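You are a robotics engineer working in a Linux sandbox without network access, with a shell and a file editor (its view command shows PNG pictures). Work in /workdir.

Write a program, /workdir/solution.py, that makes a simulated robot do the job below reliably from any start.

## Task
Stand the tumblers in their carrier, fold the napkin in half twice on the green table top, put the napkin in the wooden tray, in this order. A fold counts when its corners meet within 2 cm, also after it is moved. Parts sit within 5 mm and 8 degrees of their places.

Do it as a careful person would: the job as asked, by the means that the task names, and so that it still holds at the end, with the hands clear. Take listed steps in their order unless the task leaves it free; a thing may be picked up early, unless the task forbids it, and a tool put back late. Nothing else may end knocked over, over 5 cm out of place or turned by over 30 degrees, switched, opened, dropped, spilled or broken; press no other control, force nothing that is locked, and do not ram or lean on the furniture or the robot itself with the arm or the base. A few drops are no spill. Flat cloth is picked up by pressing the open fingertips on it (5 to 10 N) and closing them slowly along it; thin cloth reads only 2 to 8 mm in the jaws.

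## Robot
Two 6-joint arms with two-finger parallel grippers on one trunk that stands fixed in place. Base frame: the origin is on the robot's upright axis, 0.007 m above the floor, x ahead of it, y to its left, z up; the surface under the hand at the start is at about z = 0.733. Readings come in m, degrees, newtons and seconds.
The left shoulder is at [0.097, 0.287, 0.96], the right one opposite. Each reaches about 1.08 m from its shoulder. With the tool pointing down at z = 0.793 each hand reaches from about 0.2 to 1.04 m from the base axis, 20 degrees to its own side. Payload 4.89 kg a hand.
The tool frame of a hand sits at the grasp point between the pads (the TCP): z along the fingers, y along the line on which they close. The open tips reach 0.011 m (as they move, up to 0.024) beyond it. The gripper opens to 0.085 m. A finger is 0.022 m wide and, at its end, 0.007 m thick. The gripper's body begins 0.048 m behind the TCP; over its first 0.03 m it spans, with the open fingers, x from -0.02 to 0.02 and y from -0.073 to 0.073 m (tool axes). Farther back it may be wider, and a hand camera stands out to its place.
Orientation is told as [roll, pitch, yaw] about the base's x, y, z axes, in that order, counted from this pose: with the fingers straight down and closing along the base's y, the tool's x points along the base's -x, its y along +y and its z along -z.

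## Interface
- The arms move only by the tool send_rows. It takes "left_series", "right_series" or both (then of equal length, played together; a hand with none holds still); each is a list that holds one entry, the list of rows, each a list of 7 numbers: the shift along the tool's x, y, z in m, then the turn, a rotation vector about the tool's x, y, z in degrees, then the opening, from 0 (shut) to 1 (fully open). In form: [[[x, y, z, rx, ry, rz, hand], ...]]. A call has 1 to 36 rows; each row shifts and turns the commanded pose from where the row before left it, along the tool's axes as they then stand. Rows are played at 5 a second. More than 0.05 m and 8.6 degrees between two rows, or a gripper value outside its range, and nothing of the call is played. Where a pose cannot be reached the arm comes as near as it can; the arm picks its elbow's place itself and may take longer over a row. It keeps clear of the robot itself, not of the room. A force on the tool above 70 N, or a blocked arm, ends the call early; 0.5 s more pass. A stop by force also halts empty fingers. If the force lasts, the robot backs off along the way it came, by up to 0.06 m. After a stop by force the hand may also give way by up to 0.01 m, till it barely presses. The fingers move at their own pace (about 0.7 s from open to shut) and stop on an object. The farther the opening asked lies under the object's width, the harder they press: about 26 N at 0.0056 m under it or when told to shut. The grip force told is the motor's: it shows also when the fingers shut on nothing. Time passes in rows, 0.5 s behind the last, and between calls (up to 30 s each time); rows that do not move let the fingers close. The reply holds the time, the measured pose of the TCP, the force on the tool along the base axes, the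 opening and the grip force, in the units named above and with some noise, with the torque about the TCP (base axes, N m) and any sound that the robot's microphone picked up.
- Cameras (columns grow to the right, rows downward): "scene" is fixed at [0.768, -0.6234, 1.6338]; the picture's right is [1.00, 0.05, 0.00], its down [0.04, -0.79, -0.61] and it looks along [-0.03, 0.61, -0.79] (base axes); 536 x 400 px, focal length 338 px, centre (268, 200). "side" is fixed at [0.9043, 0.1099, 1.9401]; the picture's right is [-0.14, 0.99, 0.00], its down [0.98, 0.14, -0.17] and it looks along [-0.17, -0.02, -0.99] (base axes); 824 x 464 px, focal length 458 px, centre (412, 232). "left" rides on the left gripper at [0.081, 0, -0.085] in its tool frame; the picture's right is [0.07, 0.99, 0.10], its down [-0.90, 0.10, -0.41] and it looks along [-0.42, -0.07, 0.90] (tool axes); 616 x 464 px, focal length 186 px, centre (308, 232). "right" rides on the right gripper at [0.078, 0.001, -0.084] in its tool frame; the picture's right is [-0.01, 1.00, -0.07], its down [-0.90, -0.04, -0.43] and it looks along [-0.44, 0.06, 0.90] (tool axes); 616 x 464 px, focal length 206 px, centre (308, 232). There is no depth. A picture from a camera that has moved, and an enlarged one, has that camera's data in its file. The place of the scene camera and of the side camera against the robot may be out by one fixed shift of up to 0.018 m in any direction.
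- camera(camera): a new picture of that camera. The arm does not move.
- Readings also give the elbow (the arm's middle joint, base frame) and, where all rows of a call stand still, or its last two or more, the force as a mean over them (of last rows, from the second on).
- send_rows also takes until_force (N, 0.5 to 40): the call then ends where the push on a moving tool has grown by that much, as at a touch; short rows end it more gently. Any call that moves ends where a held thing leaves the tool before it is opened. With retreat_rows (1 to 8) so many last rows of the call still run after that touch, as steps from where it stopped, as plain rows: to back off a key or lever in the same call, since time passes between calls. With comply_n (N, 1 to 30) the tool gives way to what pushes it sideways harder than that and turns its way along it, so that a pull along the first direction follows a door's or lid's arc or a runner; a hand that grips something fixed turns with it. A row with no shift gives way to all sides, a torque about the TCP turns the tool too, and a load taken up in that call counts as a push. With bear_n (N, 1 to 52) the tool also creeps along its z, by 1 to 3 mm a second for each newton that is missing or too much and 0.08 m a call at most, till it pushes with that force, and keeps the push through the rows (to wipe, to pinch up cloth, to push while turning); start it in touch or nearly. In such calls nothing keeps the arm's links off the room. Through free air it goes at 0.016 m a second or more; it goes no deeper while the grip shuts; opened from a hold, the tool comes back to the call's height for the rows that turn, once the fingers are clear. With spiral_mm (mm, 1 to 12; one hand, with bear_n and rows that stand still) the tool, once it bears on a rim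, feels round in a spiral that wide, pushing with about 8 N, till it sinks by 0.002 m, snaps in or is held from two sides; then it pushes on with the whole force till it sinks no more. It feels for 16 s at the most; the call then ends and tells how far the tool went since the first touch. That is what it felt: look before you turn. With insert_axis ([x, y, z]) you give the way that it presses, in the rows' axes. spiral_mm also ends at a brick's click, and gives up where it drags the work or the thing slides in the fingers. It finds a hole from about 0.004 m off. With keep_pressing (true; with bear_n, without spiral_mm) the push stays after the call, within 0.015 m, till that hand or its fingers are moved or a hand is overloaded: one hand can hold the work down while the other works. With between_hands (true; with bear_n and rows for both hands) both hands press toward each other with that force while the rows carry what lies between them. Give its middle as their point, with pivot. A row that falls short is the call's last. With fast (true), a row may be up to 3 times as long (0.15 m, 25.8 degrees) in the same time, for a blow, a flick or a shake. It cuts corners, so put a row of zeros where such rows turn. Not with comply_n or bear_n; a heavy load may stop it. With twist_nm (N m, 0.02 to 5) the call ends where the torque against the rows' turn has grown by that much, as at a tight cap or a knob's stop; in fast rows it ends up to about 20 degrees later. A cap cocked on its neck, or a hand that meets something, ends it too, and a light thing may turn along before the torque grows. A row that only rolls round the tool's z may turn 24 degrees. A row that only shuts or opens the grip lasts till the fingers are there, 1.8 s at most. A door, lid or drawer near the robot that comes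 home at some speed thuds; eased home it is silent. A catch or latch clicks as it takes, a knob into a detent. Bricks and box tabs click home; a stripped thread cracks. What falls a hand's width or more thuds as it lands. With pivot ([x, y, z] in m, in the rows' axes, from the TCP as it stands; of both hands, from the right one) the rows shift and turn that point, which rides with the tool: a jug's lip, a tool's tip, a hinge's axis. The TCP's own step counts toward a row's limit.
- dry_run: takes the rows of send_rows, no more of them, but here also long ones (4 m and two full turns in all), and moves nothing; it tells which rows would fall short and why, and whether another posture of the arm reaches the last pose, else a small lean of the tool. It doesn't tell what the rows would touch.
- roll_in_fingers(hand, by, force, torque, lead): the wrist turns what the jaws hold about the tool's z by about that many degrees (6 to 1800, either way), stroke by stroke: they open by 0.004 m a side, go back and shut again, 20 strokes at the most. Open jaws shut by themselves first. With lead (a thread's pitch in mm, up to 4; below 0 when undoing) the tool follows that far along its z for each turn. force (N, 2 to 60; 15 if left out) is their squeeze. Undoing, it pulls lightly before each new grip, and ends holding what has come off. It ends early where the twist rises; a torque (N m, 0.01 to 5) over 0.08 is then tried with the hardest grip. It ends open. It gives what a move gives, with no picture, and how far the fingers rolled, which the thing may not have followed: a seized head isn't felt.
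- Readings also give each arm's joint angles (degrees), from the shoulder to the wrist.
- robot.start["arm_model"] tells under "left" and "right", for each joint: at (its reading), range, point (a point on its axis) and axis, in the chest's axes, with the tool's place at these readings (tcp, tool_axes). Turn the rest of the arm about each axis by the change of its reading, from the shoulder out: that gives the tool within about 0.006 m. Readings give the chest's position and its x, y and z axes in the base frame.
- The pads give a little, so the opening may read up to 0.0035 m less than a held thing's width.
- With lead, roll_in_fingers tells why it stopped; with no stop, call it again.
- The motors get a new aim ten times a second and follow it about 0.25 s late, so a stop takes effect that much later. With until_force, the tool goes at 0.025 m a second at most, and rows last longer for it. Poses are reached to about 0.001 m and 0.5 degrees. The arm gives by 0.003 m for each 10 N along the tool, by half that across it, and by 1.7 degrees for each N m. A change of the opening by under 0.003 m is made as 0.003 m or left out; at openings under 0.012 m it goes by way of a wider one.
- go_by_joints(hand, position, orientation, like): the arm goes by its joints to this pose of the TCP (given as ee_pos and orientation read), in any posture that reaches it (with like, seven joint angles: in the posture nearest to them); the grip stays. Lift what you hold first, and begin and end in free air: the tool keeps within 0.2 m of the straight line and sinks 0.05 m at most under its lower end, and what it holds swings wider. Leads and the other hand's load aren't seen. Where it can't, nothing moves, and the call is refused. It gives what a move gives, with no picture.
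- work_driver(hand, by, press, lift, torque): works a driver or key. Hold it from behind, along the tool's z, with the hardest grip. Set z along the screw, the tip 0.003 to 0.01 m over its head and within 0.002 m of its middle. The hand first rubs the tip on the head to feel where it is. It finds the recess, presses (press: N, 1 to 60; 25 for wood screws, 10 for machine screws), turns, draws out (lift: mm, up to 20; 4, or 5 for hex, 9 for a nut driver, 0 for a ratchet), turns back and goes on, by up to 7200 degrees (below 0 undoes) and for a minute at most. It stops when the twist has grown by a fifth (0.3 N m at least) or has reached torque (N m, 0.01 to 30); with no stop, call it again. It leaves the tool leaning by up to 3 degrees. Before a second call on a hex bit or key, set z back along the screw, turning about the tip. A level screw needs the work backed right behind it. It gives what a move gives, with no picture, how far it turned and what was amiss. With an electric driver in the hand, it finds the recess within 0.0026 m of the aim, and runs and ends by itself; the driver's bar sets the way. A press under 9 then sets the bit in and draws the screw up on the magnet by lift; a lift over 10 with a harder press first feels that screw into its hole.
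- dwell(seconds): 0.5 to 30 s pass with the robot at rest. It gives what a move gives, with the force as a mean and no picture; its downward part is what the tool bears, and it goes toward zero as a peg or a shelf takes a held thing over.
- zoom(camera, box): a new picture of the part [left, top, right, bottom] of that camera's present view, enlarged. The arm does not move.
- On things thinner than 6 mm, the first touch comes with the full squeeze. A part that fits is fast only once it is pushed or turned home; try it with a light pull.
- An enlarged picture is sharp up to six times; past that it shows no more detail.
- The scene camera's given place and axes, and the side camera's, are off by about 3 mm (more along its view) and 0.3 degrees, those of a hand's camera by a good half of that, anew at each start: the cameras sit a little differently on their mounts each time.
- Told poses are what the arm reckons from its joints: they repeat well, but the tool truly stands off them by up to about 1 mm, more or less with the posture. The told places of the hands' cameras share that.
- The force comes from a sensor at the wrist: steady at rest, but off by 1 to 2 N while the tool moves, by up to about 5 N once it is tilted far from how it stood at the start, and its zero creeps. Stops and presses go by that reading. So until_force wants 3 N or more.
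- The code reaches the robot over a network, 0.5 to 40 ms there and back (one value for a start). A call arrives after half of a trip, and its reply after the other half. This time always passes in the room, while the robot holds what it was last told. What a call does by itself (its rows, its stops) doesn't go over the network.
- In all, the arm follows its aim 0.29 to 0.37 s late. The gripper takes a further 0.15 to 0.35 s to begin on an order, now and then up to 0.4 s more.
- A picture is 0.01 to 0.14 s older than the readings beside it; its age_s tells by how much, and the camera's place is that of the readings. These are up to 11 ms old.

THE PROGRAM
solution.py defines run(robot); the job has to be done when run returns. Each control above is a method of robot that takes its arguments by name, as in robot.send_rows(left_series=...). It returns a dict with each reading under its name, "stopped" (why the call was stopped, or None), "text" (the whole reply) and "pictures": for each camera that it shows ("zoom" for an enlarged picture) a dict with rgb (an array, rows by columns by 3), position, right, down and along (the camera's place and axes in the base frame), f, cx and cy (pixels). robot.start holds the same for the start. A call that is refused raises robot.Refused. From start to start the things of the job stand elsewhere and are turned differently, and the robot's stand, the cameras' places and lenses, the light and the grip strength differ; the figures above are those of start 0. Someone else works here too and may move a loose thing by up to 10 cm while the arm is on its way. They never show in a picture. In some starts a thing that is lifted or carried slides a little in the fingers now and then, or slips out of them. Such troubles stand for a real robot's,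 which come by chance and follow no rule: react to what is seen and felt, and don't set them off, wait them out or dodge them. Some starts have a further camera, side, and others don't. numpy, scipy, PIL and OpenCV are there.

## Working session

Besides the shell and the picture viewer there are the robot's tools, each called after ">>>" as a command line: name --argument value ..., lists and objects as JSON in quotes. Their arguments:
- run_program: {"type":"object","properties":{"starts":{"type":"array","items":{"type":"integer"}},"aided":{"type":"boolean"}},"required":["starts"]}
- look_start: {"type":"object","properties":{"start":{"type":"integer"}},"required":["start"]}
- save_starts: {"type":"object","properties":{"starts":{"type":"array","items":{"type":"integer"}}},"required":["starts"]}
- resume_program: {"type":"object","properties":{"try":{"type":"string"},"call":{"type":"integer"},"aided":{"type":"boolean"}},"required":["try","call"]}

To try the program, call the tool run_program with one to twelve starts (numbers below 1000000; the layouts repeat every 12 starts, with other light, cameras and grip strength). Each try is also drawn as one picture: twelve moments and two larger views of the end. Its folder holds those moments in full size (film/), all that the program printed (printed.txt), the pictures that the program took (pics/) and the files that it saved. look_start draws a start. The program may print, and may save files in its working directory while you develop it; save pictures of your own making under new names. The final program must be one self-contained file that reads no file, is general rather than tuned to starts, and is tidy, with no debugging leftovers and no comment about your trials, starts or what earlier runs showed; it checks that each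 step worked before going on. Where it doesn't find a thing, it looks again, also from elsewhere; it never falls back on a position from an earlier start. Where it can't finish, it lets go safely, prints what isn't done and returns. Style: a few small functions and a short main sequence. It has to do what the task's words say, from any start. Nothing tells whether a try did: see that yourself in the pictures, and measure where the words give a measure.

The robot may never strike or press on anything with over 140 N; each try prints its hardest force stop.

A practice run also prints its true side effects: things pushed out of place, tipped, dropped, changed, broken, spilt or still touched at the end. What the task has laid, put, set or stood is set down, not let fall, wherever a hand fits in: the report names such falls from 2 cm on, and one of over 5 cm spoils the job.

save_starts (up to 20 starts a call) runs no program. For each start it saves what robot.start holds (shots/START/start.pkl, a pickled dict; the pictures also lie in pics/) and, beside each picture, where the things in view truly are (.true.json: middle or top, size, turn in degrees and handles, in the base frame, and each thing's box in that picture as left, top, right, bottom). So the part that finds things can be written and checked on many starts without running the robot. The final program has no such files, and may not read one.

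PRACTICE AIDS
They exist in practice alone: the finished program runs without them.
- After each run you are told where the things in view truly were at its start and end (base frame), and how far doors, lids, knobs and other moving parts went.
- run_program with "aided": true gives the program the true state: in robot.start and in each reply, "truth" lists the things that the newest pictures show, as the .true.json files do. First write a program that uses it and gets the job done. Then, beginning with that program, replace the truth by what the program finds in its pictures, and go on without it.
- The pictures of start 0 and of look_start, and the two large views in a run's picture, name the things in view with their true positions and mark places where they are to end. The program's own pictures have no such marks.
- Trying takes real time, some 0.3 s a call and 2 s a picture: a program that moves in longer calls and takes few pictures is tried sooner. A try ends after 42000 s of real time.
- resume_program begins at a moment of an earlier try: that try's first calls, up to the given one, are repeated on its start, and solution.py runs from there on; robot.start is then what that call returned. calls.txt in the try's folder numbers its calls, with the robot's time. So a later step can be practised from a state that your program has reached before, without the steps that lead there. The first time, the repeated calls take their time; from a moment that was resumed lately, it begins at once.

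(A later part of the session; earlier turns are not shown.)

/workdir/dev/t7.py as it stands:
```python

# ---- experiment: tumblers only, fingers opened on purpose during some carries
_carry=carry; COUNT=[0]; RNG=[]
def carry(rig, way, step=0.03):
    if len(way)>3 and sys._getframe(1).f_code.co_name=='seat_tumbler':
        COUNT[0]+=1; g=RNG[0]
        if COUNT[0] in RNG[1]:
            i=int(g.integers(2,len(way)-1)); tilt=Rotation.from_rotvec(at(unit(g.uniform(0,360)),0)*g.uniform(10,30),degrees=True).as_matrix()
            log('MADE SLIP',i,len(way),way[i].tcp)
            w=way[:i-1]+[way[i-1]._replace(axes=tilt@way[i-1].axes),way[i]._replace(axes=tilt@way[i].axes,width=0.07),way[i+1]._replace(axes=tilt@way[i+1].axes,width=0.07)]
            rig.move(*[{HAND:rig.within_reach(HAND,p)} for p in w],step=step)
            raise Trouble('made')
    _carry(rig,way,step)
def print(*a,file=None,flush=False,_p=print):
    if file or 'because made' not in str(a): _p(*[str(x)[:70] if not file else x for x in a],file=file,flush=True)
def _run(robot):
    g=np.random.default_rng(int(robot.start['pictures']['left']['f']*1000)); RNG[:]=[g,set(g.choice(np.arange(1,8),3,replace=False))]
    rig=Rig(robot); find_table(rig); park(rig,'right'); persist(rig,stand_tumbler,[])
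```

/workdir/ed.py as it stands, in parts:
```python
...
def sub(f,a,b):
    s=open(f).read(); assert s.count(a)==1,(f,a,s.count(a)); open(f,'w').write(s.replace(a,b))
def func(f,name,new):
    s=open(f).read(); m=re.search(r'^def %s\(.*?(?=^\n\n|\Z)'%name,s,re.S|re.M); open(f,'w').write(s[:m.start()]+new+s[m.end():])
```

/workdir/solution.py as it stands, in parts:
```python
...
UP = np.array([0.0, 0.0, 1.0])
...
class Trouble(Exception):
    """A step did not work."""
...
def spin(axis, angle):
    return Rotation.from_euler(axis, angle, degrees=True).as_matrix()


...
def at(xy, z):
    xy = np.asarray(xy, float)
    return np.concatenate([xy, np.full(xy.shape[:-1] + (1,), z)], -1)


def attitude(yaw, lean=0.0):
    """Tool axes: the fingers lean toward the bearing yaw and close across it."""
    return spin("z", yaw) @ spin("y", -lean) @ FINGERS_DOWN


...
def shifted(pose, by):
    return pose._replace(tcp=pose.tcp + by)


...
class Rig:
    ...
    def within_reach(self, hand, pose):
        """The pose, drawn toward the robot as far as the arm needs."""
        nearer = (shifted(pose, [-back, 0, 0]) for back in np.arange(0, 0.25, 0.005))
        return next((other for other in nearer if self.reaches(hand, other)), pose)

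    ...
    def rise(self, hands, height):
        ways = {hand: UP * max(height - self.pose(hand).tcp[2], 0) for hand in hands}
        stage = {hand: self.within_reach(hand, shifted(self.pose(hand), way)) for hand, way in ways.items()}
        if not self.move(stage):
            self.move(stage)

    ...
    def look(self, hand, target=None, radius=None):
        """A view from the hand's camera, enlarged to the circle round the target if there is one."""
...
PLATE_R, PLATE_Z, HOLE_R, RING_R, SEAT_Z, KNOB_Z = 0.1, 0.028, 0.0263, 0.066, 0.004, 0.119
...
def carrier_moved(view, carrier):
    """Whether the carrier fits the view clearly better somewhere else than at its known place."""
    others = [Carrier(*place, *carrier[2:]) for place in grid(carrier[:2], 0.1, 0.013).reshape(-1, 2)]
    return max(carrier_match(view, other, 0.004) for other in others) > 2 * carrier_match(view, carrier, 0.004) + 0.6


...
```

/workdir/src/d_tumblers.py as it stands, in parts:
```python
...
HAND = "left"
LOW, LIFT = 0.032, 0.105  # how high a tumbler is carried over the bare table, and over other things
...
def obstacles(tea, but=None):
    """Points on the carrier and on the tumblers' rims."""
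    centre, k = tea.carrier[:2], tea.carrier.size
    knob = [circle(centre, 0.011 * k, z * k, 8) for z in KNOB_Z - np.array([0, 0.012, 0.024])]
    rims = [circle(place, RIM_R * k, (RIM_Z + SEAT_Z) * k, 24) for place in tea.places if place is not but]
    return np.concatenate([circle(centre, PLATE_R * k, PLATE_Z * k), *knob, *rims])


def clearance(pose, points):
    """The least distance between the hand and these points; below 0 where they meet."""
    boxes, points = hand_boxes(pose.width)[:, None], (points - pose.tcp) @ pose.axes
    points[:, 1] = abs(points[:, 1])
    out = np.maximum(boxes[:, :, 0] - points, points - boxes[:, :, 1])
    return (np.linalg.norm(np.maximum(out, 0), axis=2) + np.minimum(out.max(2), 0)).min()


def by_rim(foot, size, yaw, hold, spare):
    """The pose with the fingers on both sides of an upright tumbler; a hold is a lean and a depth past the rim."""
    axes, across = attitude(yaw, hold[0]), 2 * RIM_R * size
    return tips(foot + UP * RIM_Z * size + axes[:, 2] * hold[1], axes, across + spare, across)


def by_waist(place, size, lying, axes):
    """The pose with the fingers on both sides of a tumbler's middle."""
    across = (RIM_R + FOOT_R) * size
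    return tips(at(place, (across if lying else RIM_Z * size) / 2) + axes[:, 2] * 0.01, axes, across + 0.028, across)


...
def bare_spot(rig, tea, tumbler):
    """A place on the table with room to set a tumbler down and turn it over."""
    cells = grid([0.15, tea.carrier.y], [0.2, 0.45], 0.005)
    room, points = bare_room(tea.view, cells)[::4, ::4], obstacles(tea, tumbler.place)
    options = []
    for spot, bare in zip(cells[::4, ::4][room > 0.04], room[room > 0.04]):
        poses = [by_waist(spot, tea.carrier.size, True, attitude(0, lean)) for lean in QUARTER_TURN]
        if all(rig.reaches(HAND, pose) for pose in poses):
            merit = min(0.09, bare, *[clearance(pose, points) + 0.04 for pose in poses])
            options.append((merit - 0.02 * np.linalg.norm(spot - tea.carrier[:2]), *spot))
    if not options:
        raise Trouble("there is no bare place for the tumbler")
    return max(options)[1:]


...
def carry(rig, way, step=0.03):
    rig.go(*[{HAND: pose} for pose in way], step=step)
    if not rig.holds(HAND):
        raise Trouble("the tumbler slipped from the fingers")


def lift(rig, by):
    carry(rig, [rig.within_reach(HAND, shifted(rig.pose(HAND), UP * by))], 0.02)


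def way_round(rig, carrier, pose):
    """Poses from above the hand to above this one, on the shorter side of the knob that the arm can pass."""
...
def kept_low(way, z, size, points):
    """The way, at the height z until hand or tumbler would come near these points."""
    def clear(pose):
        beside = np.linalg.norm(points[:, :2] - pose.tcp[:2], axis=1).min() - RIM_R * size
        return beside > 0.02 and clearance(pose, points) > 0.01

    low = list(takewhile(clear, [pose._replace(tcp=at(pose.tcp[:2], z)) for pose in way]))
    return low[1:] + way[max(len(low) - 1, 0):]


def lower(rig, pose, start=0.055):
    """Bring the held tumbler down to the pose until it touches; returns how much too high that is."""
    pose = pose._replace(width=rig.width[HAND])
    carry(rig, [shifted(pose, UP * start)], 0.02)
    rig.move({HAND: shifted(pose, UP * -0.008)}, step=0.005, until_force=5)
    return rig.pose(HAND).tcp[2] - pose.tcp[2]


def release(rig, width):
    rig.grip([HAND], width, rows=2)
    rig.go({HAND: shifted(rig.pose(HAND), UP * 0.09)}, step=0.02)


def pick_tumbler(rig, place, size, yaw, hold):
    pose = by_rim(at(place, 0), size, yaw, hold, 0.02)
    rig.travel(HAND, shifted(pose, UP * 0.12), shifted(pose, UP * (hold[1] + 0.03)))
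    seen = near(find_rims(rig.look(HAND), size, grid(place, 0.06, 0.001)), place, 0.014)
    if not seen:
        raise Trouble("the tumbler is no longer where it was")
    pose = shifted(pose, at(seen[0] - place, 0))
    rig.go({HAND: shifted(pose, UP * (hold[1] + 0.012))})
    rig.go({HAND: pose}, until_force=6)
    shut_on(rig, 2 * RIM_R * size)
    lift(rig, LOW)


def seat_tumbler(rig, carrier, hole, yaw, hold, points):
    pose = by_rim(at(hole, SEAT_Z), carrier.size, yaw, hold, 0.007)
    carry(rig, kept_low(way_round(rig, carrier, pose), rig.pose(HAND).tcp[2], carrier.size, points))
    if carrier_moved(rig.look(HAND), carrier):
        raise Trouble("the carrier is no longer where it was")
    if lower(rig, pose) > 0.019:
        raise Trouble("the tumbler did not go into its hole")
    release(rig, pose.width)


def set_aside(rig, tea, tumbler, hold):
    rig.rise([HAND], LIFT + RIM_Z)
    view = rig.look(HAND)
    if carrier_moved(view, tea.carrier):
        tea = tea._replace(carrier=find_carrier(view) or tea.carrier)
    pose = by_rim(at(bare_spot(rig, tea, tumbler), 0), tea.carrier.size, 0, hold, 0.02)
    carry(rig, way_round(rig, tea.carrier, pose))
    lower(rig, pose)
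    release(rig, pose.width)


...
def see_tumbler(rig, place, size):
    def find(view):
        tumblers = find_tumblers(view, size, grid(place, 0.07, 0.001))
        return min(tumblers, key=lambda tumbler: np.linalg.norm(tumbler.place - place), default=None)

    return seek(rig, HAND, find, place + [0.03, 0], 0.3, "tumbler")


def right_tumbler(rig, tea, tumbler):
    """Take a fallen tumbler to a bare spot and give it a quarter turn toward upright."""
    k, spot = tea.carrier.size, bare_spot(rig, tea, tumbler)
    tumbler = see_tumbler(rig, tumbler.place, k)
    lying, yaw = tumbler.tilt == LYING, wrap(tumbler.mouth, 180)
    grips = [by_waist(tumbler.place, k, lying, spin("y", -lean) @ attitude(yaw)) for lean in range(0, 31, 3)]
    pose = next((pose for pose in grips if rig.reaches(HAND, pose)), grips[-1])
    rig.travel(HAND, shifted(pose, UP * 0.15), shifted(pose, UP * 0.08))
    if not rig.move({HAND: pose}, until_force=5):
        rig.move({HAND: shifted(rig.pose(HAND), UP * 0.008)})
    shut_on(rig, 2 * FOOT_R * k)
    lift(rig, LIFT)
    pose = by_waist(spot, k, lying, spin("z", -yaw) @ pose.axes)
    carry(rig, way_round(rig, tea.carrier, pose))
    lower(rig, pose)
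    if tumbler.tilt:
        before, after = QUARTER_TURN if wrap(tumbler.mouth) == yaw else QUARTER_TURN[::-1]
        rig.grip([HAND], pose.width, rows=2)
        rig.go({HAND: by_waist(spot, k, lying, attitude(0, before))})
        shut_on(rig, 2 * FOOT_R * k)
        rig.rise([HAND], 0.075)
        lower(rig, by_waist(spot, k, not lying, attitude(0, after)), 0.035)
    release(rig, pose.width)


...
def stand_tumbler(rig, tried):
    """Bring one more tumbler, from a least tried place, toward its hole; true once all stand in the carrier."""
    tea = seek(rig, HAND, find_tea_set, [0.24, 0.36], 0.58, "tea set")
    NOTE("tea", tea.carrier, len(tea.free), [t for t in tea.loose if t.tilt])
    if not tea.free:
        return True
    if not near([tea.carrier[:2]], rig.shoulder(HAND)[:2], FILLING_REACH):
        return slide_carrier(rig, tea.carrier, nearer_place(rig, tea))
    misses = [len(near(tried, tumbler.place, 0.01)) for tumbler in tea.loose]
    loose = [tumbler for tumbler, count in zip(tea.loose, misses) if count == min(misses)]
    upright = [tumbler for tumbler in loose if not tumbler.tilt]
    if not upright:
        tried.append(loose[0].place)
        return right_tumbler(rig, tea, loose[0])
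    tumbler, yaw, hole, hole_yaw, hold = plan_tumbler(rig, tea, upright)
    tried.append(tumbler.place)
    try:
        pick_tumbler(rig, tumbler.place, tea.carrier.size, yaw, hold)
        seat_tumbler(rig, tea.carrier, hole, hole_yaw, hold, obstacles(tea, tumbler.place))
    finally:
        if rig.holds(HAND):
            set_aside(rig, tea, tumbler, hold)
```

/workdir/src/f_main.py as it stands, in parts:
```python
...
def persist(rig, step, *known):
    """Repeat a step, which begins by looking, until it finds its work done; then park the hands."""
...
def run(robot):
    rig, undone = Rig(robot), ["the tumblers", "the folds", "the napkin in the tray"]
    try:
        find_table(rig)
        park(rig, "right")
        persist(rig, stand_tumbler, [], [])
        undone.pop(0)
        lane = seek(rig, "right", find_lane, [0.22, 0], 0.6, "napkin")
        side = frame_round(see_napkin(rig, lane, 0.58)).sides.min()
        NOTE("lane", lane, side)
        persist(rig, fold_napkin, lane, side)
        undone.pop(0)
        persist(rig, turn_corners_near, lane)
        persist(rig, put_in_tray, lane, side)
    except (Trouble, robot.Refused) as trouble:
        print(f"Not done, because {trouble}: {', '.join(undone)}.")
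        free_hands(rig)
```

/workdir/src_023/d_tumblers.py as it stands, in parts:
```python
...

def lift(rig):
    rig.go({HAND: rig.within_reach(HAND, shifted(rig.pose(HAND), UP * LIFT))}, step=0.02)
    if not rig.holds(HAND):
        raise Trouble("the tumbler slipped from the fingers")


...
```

```bash
cd /workdir && python3 - <<'E'
from ed import sub, func
f='src/d_tumblers.py'
sub(f,'''        return beside > 0.02 and clearance(pose, points) > 0.01
''','''        return beside > 0.024 and clearance(pose, points) > 0.01
''')
sub(f,'''    return low[1:] + way[max(len(low) - 1, 0):]
''','''    return low[1:] if len(low) == len(way) else low[1:] + way[max(len(low) - 1, 0):]
''')
sub(f,'''np.linalg.norm(spot - tea.carrier[:2]), *spot))''','''np.linalg.norm(spot - tumbler.place), *spot))''')
sub(f,'''def lower(rig, pose, start=0.055):
    """Bring the held tumbler down to the pose until it touches; returns how much too high that is."""
    pose = pose._replace(width=rig.width[HAND])
    carry(rig, [shifted(pose, UP * start)], 0.02)
''','''def bring_over(rig, tea, tumbler, pose):
    way = way_round(rig, tea.carrier, pose)
    carry(rig, kept_low(way, rig.pose(HAND).tcp[2], tea.carrier.size, obstacles(tea, tumbler.place)))


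def lower(rig, pose):
    """Bring the held tumbler down to the pose until it touches; returns how much too high that is."""
    pose = pose._replace(width=rig.width[HAND])
    carry(rig, [shifted(pose, UP * min(rig.pose(HAND).tcp[2] - pose.tcp[2], 0.055))], 0.02)
''')
sub(f,'''def lift(rig, by):
    carry(rig, [rig.within_reach(HAND, shifted(rig.pose(HAND), UP * by))], 0.02)
''','''def lift(rig, by=LOW):
    carry(rig, [rig.within_reach(HAND, shifted(rig.pose(HAND), UP * by))], 0.02)
''')
sub(f,'''    lift(rig, LOW)
''','''    lift(rig)
''')
func(f,'seat_tumbler','''def seat_tumbler(rig, tea, tumbler, pose):
    bring_over(rig, tea, tumbler, pose)
    if carrier_moved(rig.look(HAND), tea.carrier):
        raise Trouble("the carrier is no longer where it was")
    if lower(rig, pose) > 0.019:
        raise Trouble("the tumbler did not go into its hole")
    release(rig, pose.width)
''')
sub(f,'''seat_tumbler(rig, tea.carrier, hole, hole_yaw, hold, obstacles(tea, tumbler.place))''','''seat_tumbler(rig, tea, tumbler, by_rim(at(hole, SEAT_Z), tea.carrier.size, hole_yaw, hold, 0.007))''')
sub(f,'''0, hold, 0.02)
    carry(rig, way_round(rig, tea.carrier, pose))
''','''0, hold, 0.02)
    bring_over(rig, tea, tumbler, pose)
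''')
sub(f,'''    lift(rig, LIFT)
    pose = by_waist(spot, k, lying, spin("z", -yaw) @ pose.axes)
    carry(rig, way_round(rig, tea.carrier, pose))
''','''    lift(rig)
    pose = by_waist(spot, k, lying, spin("z", -yaw) @ pose.axes)
    bring_over(rig, tea, fallen, pose)
''')
sub(f,'''def right_tumbler(rig, tea, tumbler):''','''def right_tumbler(rig, tea, fallen):''')
sub(f,'''    k, spot = tea.carrier.size, bare_spot(rig, tea, tumbler)
    tumbler = see_tumbler(rig, tumbler.place, k)
''','''    k, spot = tea.carrier.size, bare_spot(rig, tea, fallen)
    tumbler = see_tumbler(rig, fallen.place, k)
''')
sub(f,'''        rig.rise([HAND], 0.075)
        lower(rig, by_waist(spot, k, not lying, attitude(0, after)), 0.035)
''','''        lift(rig, 0.045)
        lower(rig, by_waist(spot, k, not lying, attitude(0, after)))
''')
sub(f,'''    if not upright:
''','''    if not upright or min(misses) % 3 == 2:
''')
sub(f,'0.58, "tea set")','0.58, "whole tea set")')
sub('src/f_main.py','persist(rig, stand_tumbler, [], [])','persist(rig, stand_tumbler, [])')
E
sed -i 's/g.uniform(10,30)/g.uniform(5,20)/; s/np.arange(1,8),3/np.arange(1,7),2/' dev/t7.py; ./final.sh; python3 lint.py; awk 'length>120' solution.py; ./build.sh dev/t7.py; sed -n '/^def carry/,$p' src/d_tumblers.py
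```

```text
1063 solution.py
unused globals set()
def carry(rig, way, step=0.03):
    rig.go(*[{HAND: pose} for pose in way], step=step)
    if not rig.holds(HAND):
        raise Trouble("the tumbler slipped from the fingers")


def lift(rig, by=LOW):
    carry(rig, [rig.within_reach(HAND, shifted(rig.pose(HAND), UP * by))], 0.02)


def way_round(rig, carrier, pose):
    """Poses from above the hand to above this one, on the shorter side of the knob that the arm can pass."""
    def polar(point):
        out = point.tcp[:2] - carrier[:2]
        return [np.linalg.norm(out), bearing(out), max(point.tcp[2], pose.tcp[2] + LIFT), yaw_of(point)]

    start, end, ways = polar(rig.pose(HAND)), polar(pose), []
    short = wrap(end[1] - start[1])
    for sweep in (short, short - 360 * np.sign(short)):
        end[1] = start[1] + sweep
        way = [Pose(at(carrier[:2] + radius * unit(angle), z), spin("z", yaw - end[3]) @ pose.axes, rig.width[HAND])
               for radius, angle, z, yaw in np.linspace(start, end, 11)]
        ways.append([rig.within_reach(HAND, point) for point in way])
    return max(ways, key=lambda way: min(0.052, *[polar(point)[0] for point in way]))


def kept_low(way, z, size, points):
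    """The way, at the height z until hand or tumbler would come near these points."""
    def clear(pose):
        beside = np.linalg.norm(points[:, :2] - pose.tcp[:2], axis=1).min() - RIM_R * size
        return beside > 0.024 and clearance(pose, points) > 0.01

    low = list(takewhile(clear, [pose._replace(tcp=at(pose.tcp[:2], z)) for pose in way]))
    return low[1:] if len(low) == len(way) else low[1:] + way[max(len(low) - 1, 0):]


def bring_over(rig, tea, tumbler, pose):
    way = way_round(rig, tea.carrier, pose)
    carry(rig, kept_low(way, rig.pose(HAND).tcp[2], tea.carrier.size, obstacles(tea, tumbler.place)))


def lower(rig, pose):
    """Bring the held tumbler down to the pose until it touches; returns how much too high that is."""
    pose = pose._replace(width=rig.width[HAND])
    carry(rig, [shifted(pose, UP * min(rig.pose(HAND).tcp[2] - pose.tcp[2], 0.055))], 0.02)
    rig.move({HAND: shifted(pose, UP * -0.008)}, step=0.005, until_force=5)
    return rig.pose(HAND).tcp[2] - pose.tcp[2]


def release(rig, width):
    rig.grip([HAND], width, rows=2)
    rig.go({HAND: shifted(rig.pose(HAND), UP * 0.09)}, step=0.02)


def pick_tumbler(rig, place, size, yaw, hold):
    pose = by_rim(at(place, 0), size, yaw, hold, 0.02)
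    rig.travel(HAND, shifted(pose, UP * 0.12), shifted(pose, UP * (hold[1] + 0.03)))
    seen = near(find_rims(rig.look(HAND), size, grid(place, 0.06, 0.001)), place, 0.014)
    if not seen:
        raise Trouble("the tumbler is no longer where it was")
    pose = shifted(pose, at(seen[0] - place, 0))
    rig.go({HAND: shifted(pose, UP * (hold[1] + 0.012))})
    rig.go({HAND: pose}, until_force=6)
    shut_on(rig, 2 * RIM_R * size)
    lift(rig)


def seat_tumbler(rig, tea, tumbler, pose):
    bring_over(rig, tea, tumbler, pose)
    if carrier_moved(rig.look(HAND), tea.carrier):
        raise Trouble("the carrier is no longer where it was")
    if lower(rig, pose) > 0.019:
        raise Trouble("the tumbler did not go into its hole")
    release(rig, pose.width)


def set_aside(rig, tea, tumbler, hold):
    rig.rise([HAND], LIFT + RIM_Z)
    view = rig.look(HAND)
    if carrier_moved(view, tea.carrier):
        tea = tea._replace(carrier=find_carrier(view) or tea.carrier)
    pose = by_rim(at(bare_spot(rig, tea, tumbler), 0), tea.carrier.size, 0, hold, 0.02)
    bring_over(rig, tea, tumbler, pose)
    lower(rig, pose)
    release(rig, pose.width)


def plan_tumbler(rig, tea, tumblers):
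    """The farthest clear hole, the tumbler that is easiest to take, and how to hold it at both."""
    k = tea.carrier.size
    hole = max(tea.free, key=lambda hole: hole[0] - len(near(tea.places, hole, 0.055 * k)))
    options = []
    for hold in [(lean, depth) for lean in range(-30, 31, 5) for depth in (0.018, 0.028)]:
        options.append(roomiest(rig, at(hole, SEAT_Z), k, obstacles(tea), [hold], 0.007))
    for _, hole_yaw, hold in sorted(options, reverse=True):
        picks = [roomiest(rig, at(t.place, 0), k, obstacles(tea, t.place), [hold], 0.02) for t in tumblers]
        i = np.argmax([pick[0] - 0.01 * np.linalg.norm(t.place - hole) for pick, t in zip(picks, tumblers)])
        if picks[i][0] > -0.01:
            return tumblers[i], picks[i][1], hole, hole_yaw, hold
    raise Trouble("the hand fits round no tumbler")


def see_tumbler(rig, place, size):
    def find(view):
        tumblers = find_tumblers(view, size, grid(place, 0.07, 0.001))
        return min(tumblers, key=lambda tumbler: np.linalg.norm(tumbler.place - place), default=None)

    return seek(rig, HAND, find, place + [0.03, 0], 0.3, "tumbler")


def right_tumbler(rig, tea, fallen):
    """Take a fallen tumbler to a bare spot and give it a quarter turn toward upright."""
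    k, spot = tea.carrier.size, bare_spot(rig, tea, fallen)
    tumbler = see_tumbler(rig, fallen.place, k)
    lying, yaw = tumbler.tilt == LYING, wrap(tumbler.mouth, 180)
    grips = [by_waist(tumbler.place, k, lying, spin("y", -lean) @ attitude(yaw)) for lean in range(0, 31, 3)]
    pose = next((pose for pose in grips if rig.reaches(HAND, pose)), grips[-1])
    rig.travel(HAND, shifted(pose, UP * 0.15), shifted(pose, UP * 0.08))
    if not rig.move({HAND: pose}, until_force=5):
        rig.move({HAND: shifted(rig.pose(HAND), UP * 0.008)})
    shut_on(rig, 2 * FOOT_R * k)
    lift(rig)
    pose = by_waist(spot, k, lying, spin("z", -yaw) @ pose.axes)
    bring_over(rig, tea, fallen, pose)
    lower(rig, pose)
    if tumbler.tilt:
        before, after = QUARTER_TURN if wrap(tumbler.mouth) == yaw else QUARTER_TURN[::-1]
        rig.grip([HAND], pose.width, rows=2)
        rig.go({HAND: by_waist(spot, k, lying, attitude(0, before))})
        shut_on(rig, 2 * FOOT_R * k)
        lift(rig, 0.045)
        lower(rig, by_waist(spot, k, not lying, attitude(0, after)))
    release(rig, pose.width)


def nearer_place(rig, tea):
    """The place within reach to which the carrier has the shortest free way."""
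    shoulder, centre = rig.shoulder(HAND)[:2], np.array(tea.carrier[:2])
    places = shoulder + (FILLING_REACH - 0.035) * unit(bearing(centre - shoulder) + np.arange(-6, 7))
    tint = tea.view.sample(circle(np.linspace([centre], places, 4), 1.1 * PLATE_R * tea.carrier.size, 0))
    free = (is_green(tint) | is_blue(tint)).mean((0, 2))
    return places[np.argmax(free - 0.1 * np.linalg.norm(places - centre, axis=1))]


def slide_carrier(rig, carrier, place):
    """Take the carrier by its knob and slide it to the place."""
    above = at(carrier[:2], KNOB_Z * carrier.size + 0.08)
    pose = first_in_reach(rig, [{HAND: Pose(above, attitude(0, lean), 0.05)} for lean in range(0, 36, 5)])[HAND]
    rig.travel(HAND, pose, shifted(pose, UP * -0.045))
    rig.go({HAND: shifted(pose, UP * -0.09)}, until_force=6)
    shut_on(rig, 0.018)
    rig.go({HAND: shifted(rig.pose(HAND), at(place - carrier[:2], 0))}, until_force=15)
    release(rig, pose.width)


def stand_tumbler(rig, tried):
    """Bring one more tumbler, from a least tried place, toward its hole; true once all stand in the carrier."""
    tea = seek(rig, HAND, find_tea_set, [0.24, 0.36], 0.58, "whole tea set")
    NOTE("tea", tea.carrier, len(tea.free), [t for t in tea.loose if t.tilt])
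    if not tea.free:
        return True
    if not near([tea.carrier[:2]], rig.shoulder(HAND)[:2], FILLING_REACH):
        return slide_carrier(rig, tea.carrier, nearer_place(rig, tea))
    misses = [len(near(tried, tumbler.place, 0.01)) for tumbler in tea.loose]
    loose = [tumbler for tumbler, count in zip(tea.loose, misses) if count == min(misses)]
    upright = [tumbler for tumbler in loose if not tumbler.tilt]
    if not upright or min(misses) % 3 == 2:
        tried.append(loose[0].place)
        return right_tumbler(rig, tea, loose[0])
    tumbler, yaw, hole, hole_yaw, hold = plan_tumbler(rig, tea, upright)
    tried.append(tumbler.place)
    try:
        pick_tumbler(rig, tumbler.place, tea.carrier.size, yaw, hold)
        seat_tumbler(rig, tea, tumbler, by_rim(at(hole, SEAT_Z), tea.carrier.size, hole_yaw, hold, 0.007))
    finally:
        if rig.holds(HAND):
            set_aside(rig, tea, tumbler, hold)
```

```bash
cd /workdir && ls && cat build.sh final.sh && wc -l src/*
```

```text
build.sh
dev
ed.py
edge.py
ev1.py
ev2.py
ev3.py
falses.pkl
falses.py
final.sh
folds.py
grow.py
hov.py
intray.py
it2.py
it3.py
it4.py
lg.sh
lint.py
m25.py
margins.py
mont.py
nap.py
ng.sh
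pc.py
pics
pv.py
q1.py
q2.py
q3.py
q4.py
q5.py
runs
shots
show.sh
solution.py
solution_021.py
solution_023.py
solution_025.py
solution_026.py
src
src_013
src_017
src_018
src_020
src_021
src_022
src_023
src_025
src_026
start0
summ.py
v
vlib.py
#!/bin/bash
# build.sh [extra dev files] : src/*.py + dev/wrap.py (+extras) -> solution.py
cd /workdir; cat src/[a-z]_*.py dev/wrap.py "$@" > solution.py && python3 -m pyflakes solution.py 2>/dev/null | grep -v "imported but\|redefinition\|never used"; python3 -c "import ast;ast.parse(open('solution.py').read())"
#!/bin/bash
# final.sh : clean solution.py (dev hooks stripped)
cd /workdir; cat src/[a-z]_*.py | grep -v '^ *\(def \)\?\(NOTE\|SNAP\)(' | python3 -c "
import sys,re; s=sys.stdin.read(); s=re.sub(r'\n{4,}','\n\n\n',s).rstrip()+'\n'; compile(s,'s','exec'); open('solution.py','w').write(s)"; wc -l solution.py
  188 src/a_motion.py
  287 src/b_vision.py
   72 src/c_table.py
  249 src/d_tumblers.py
  230 src/e_napkin.py
   52 src/f_main.py
 1078 total
```

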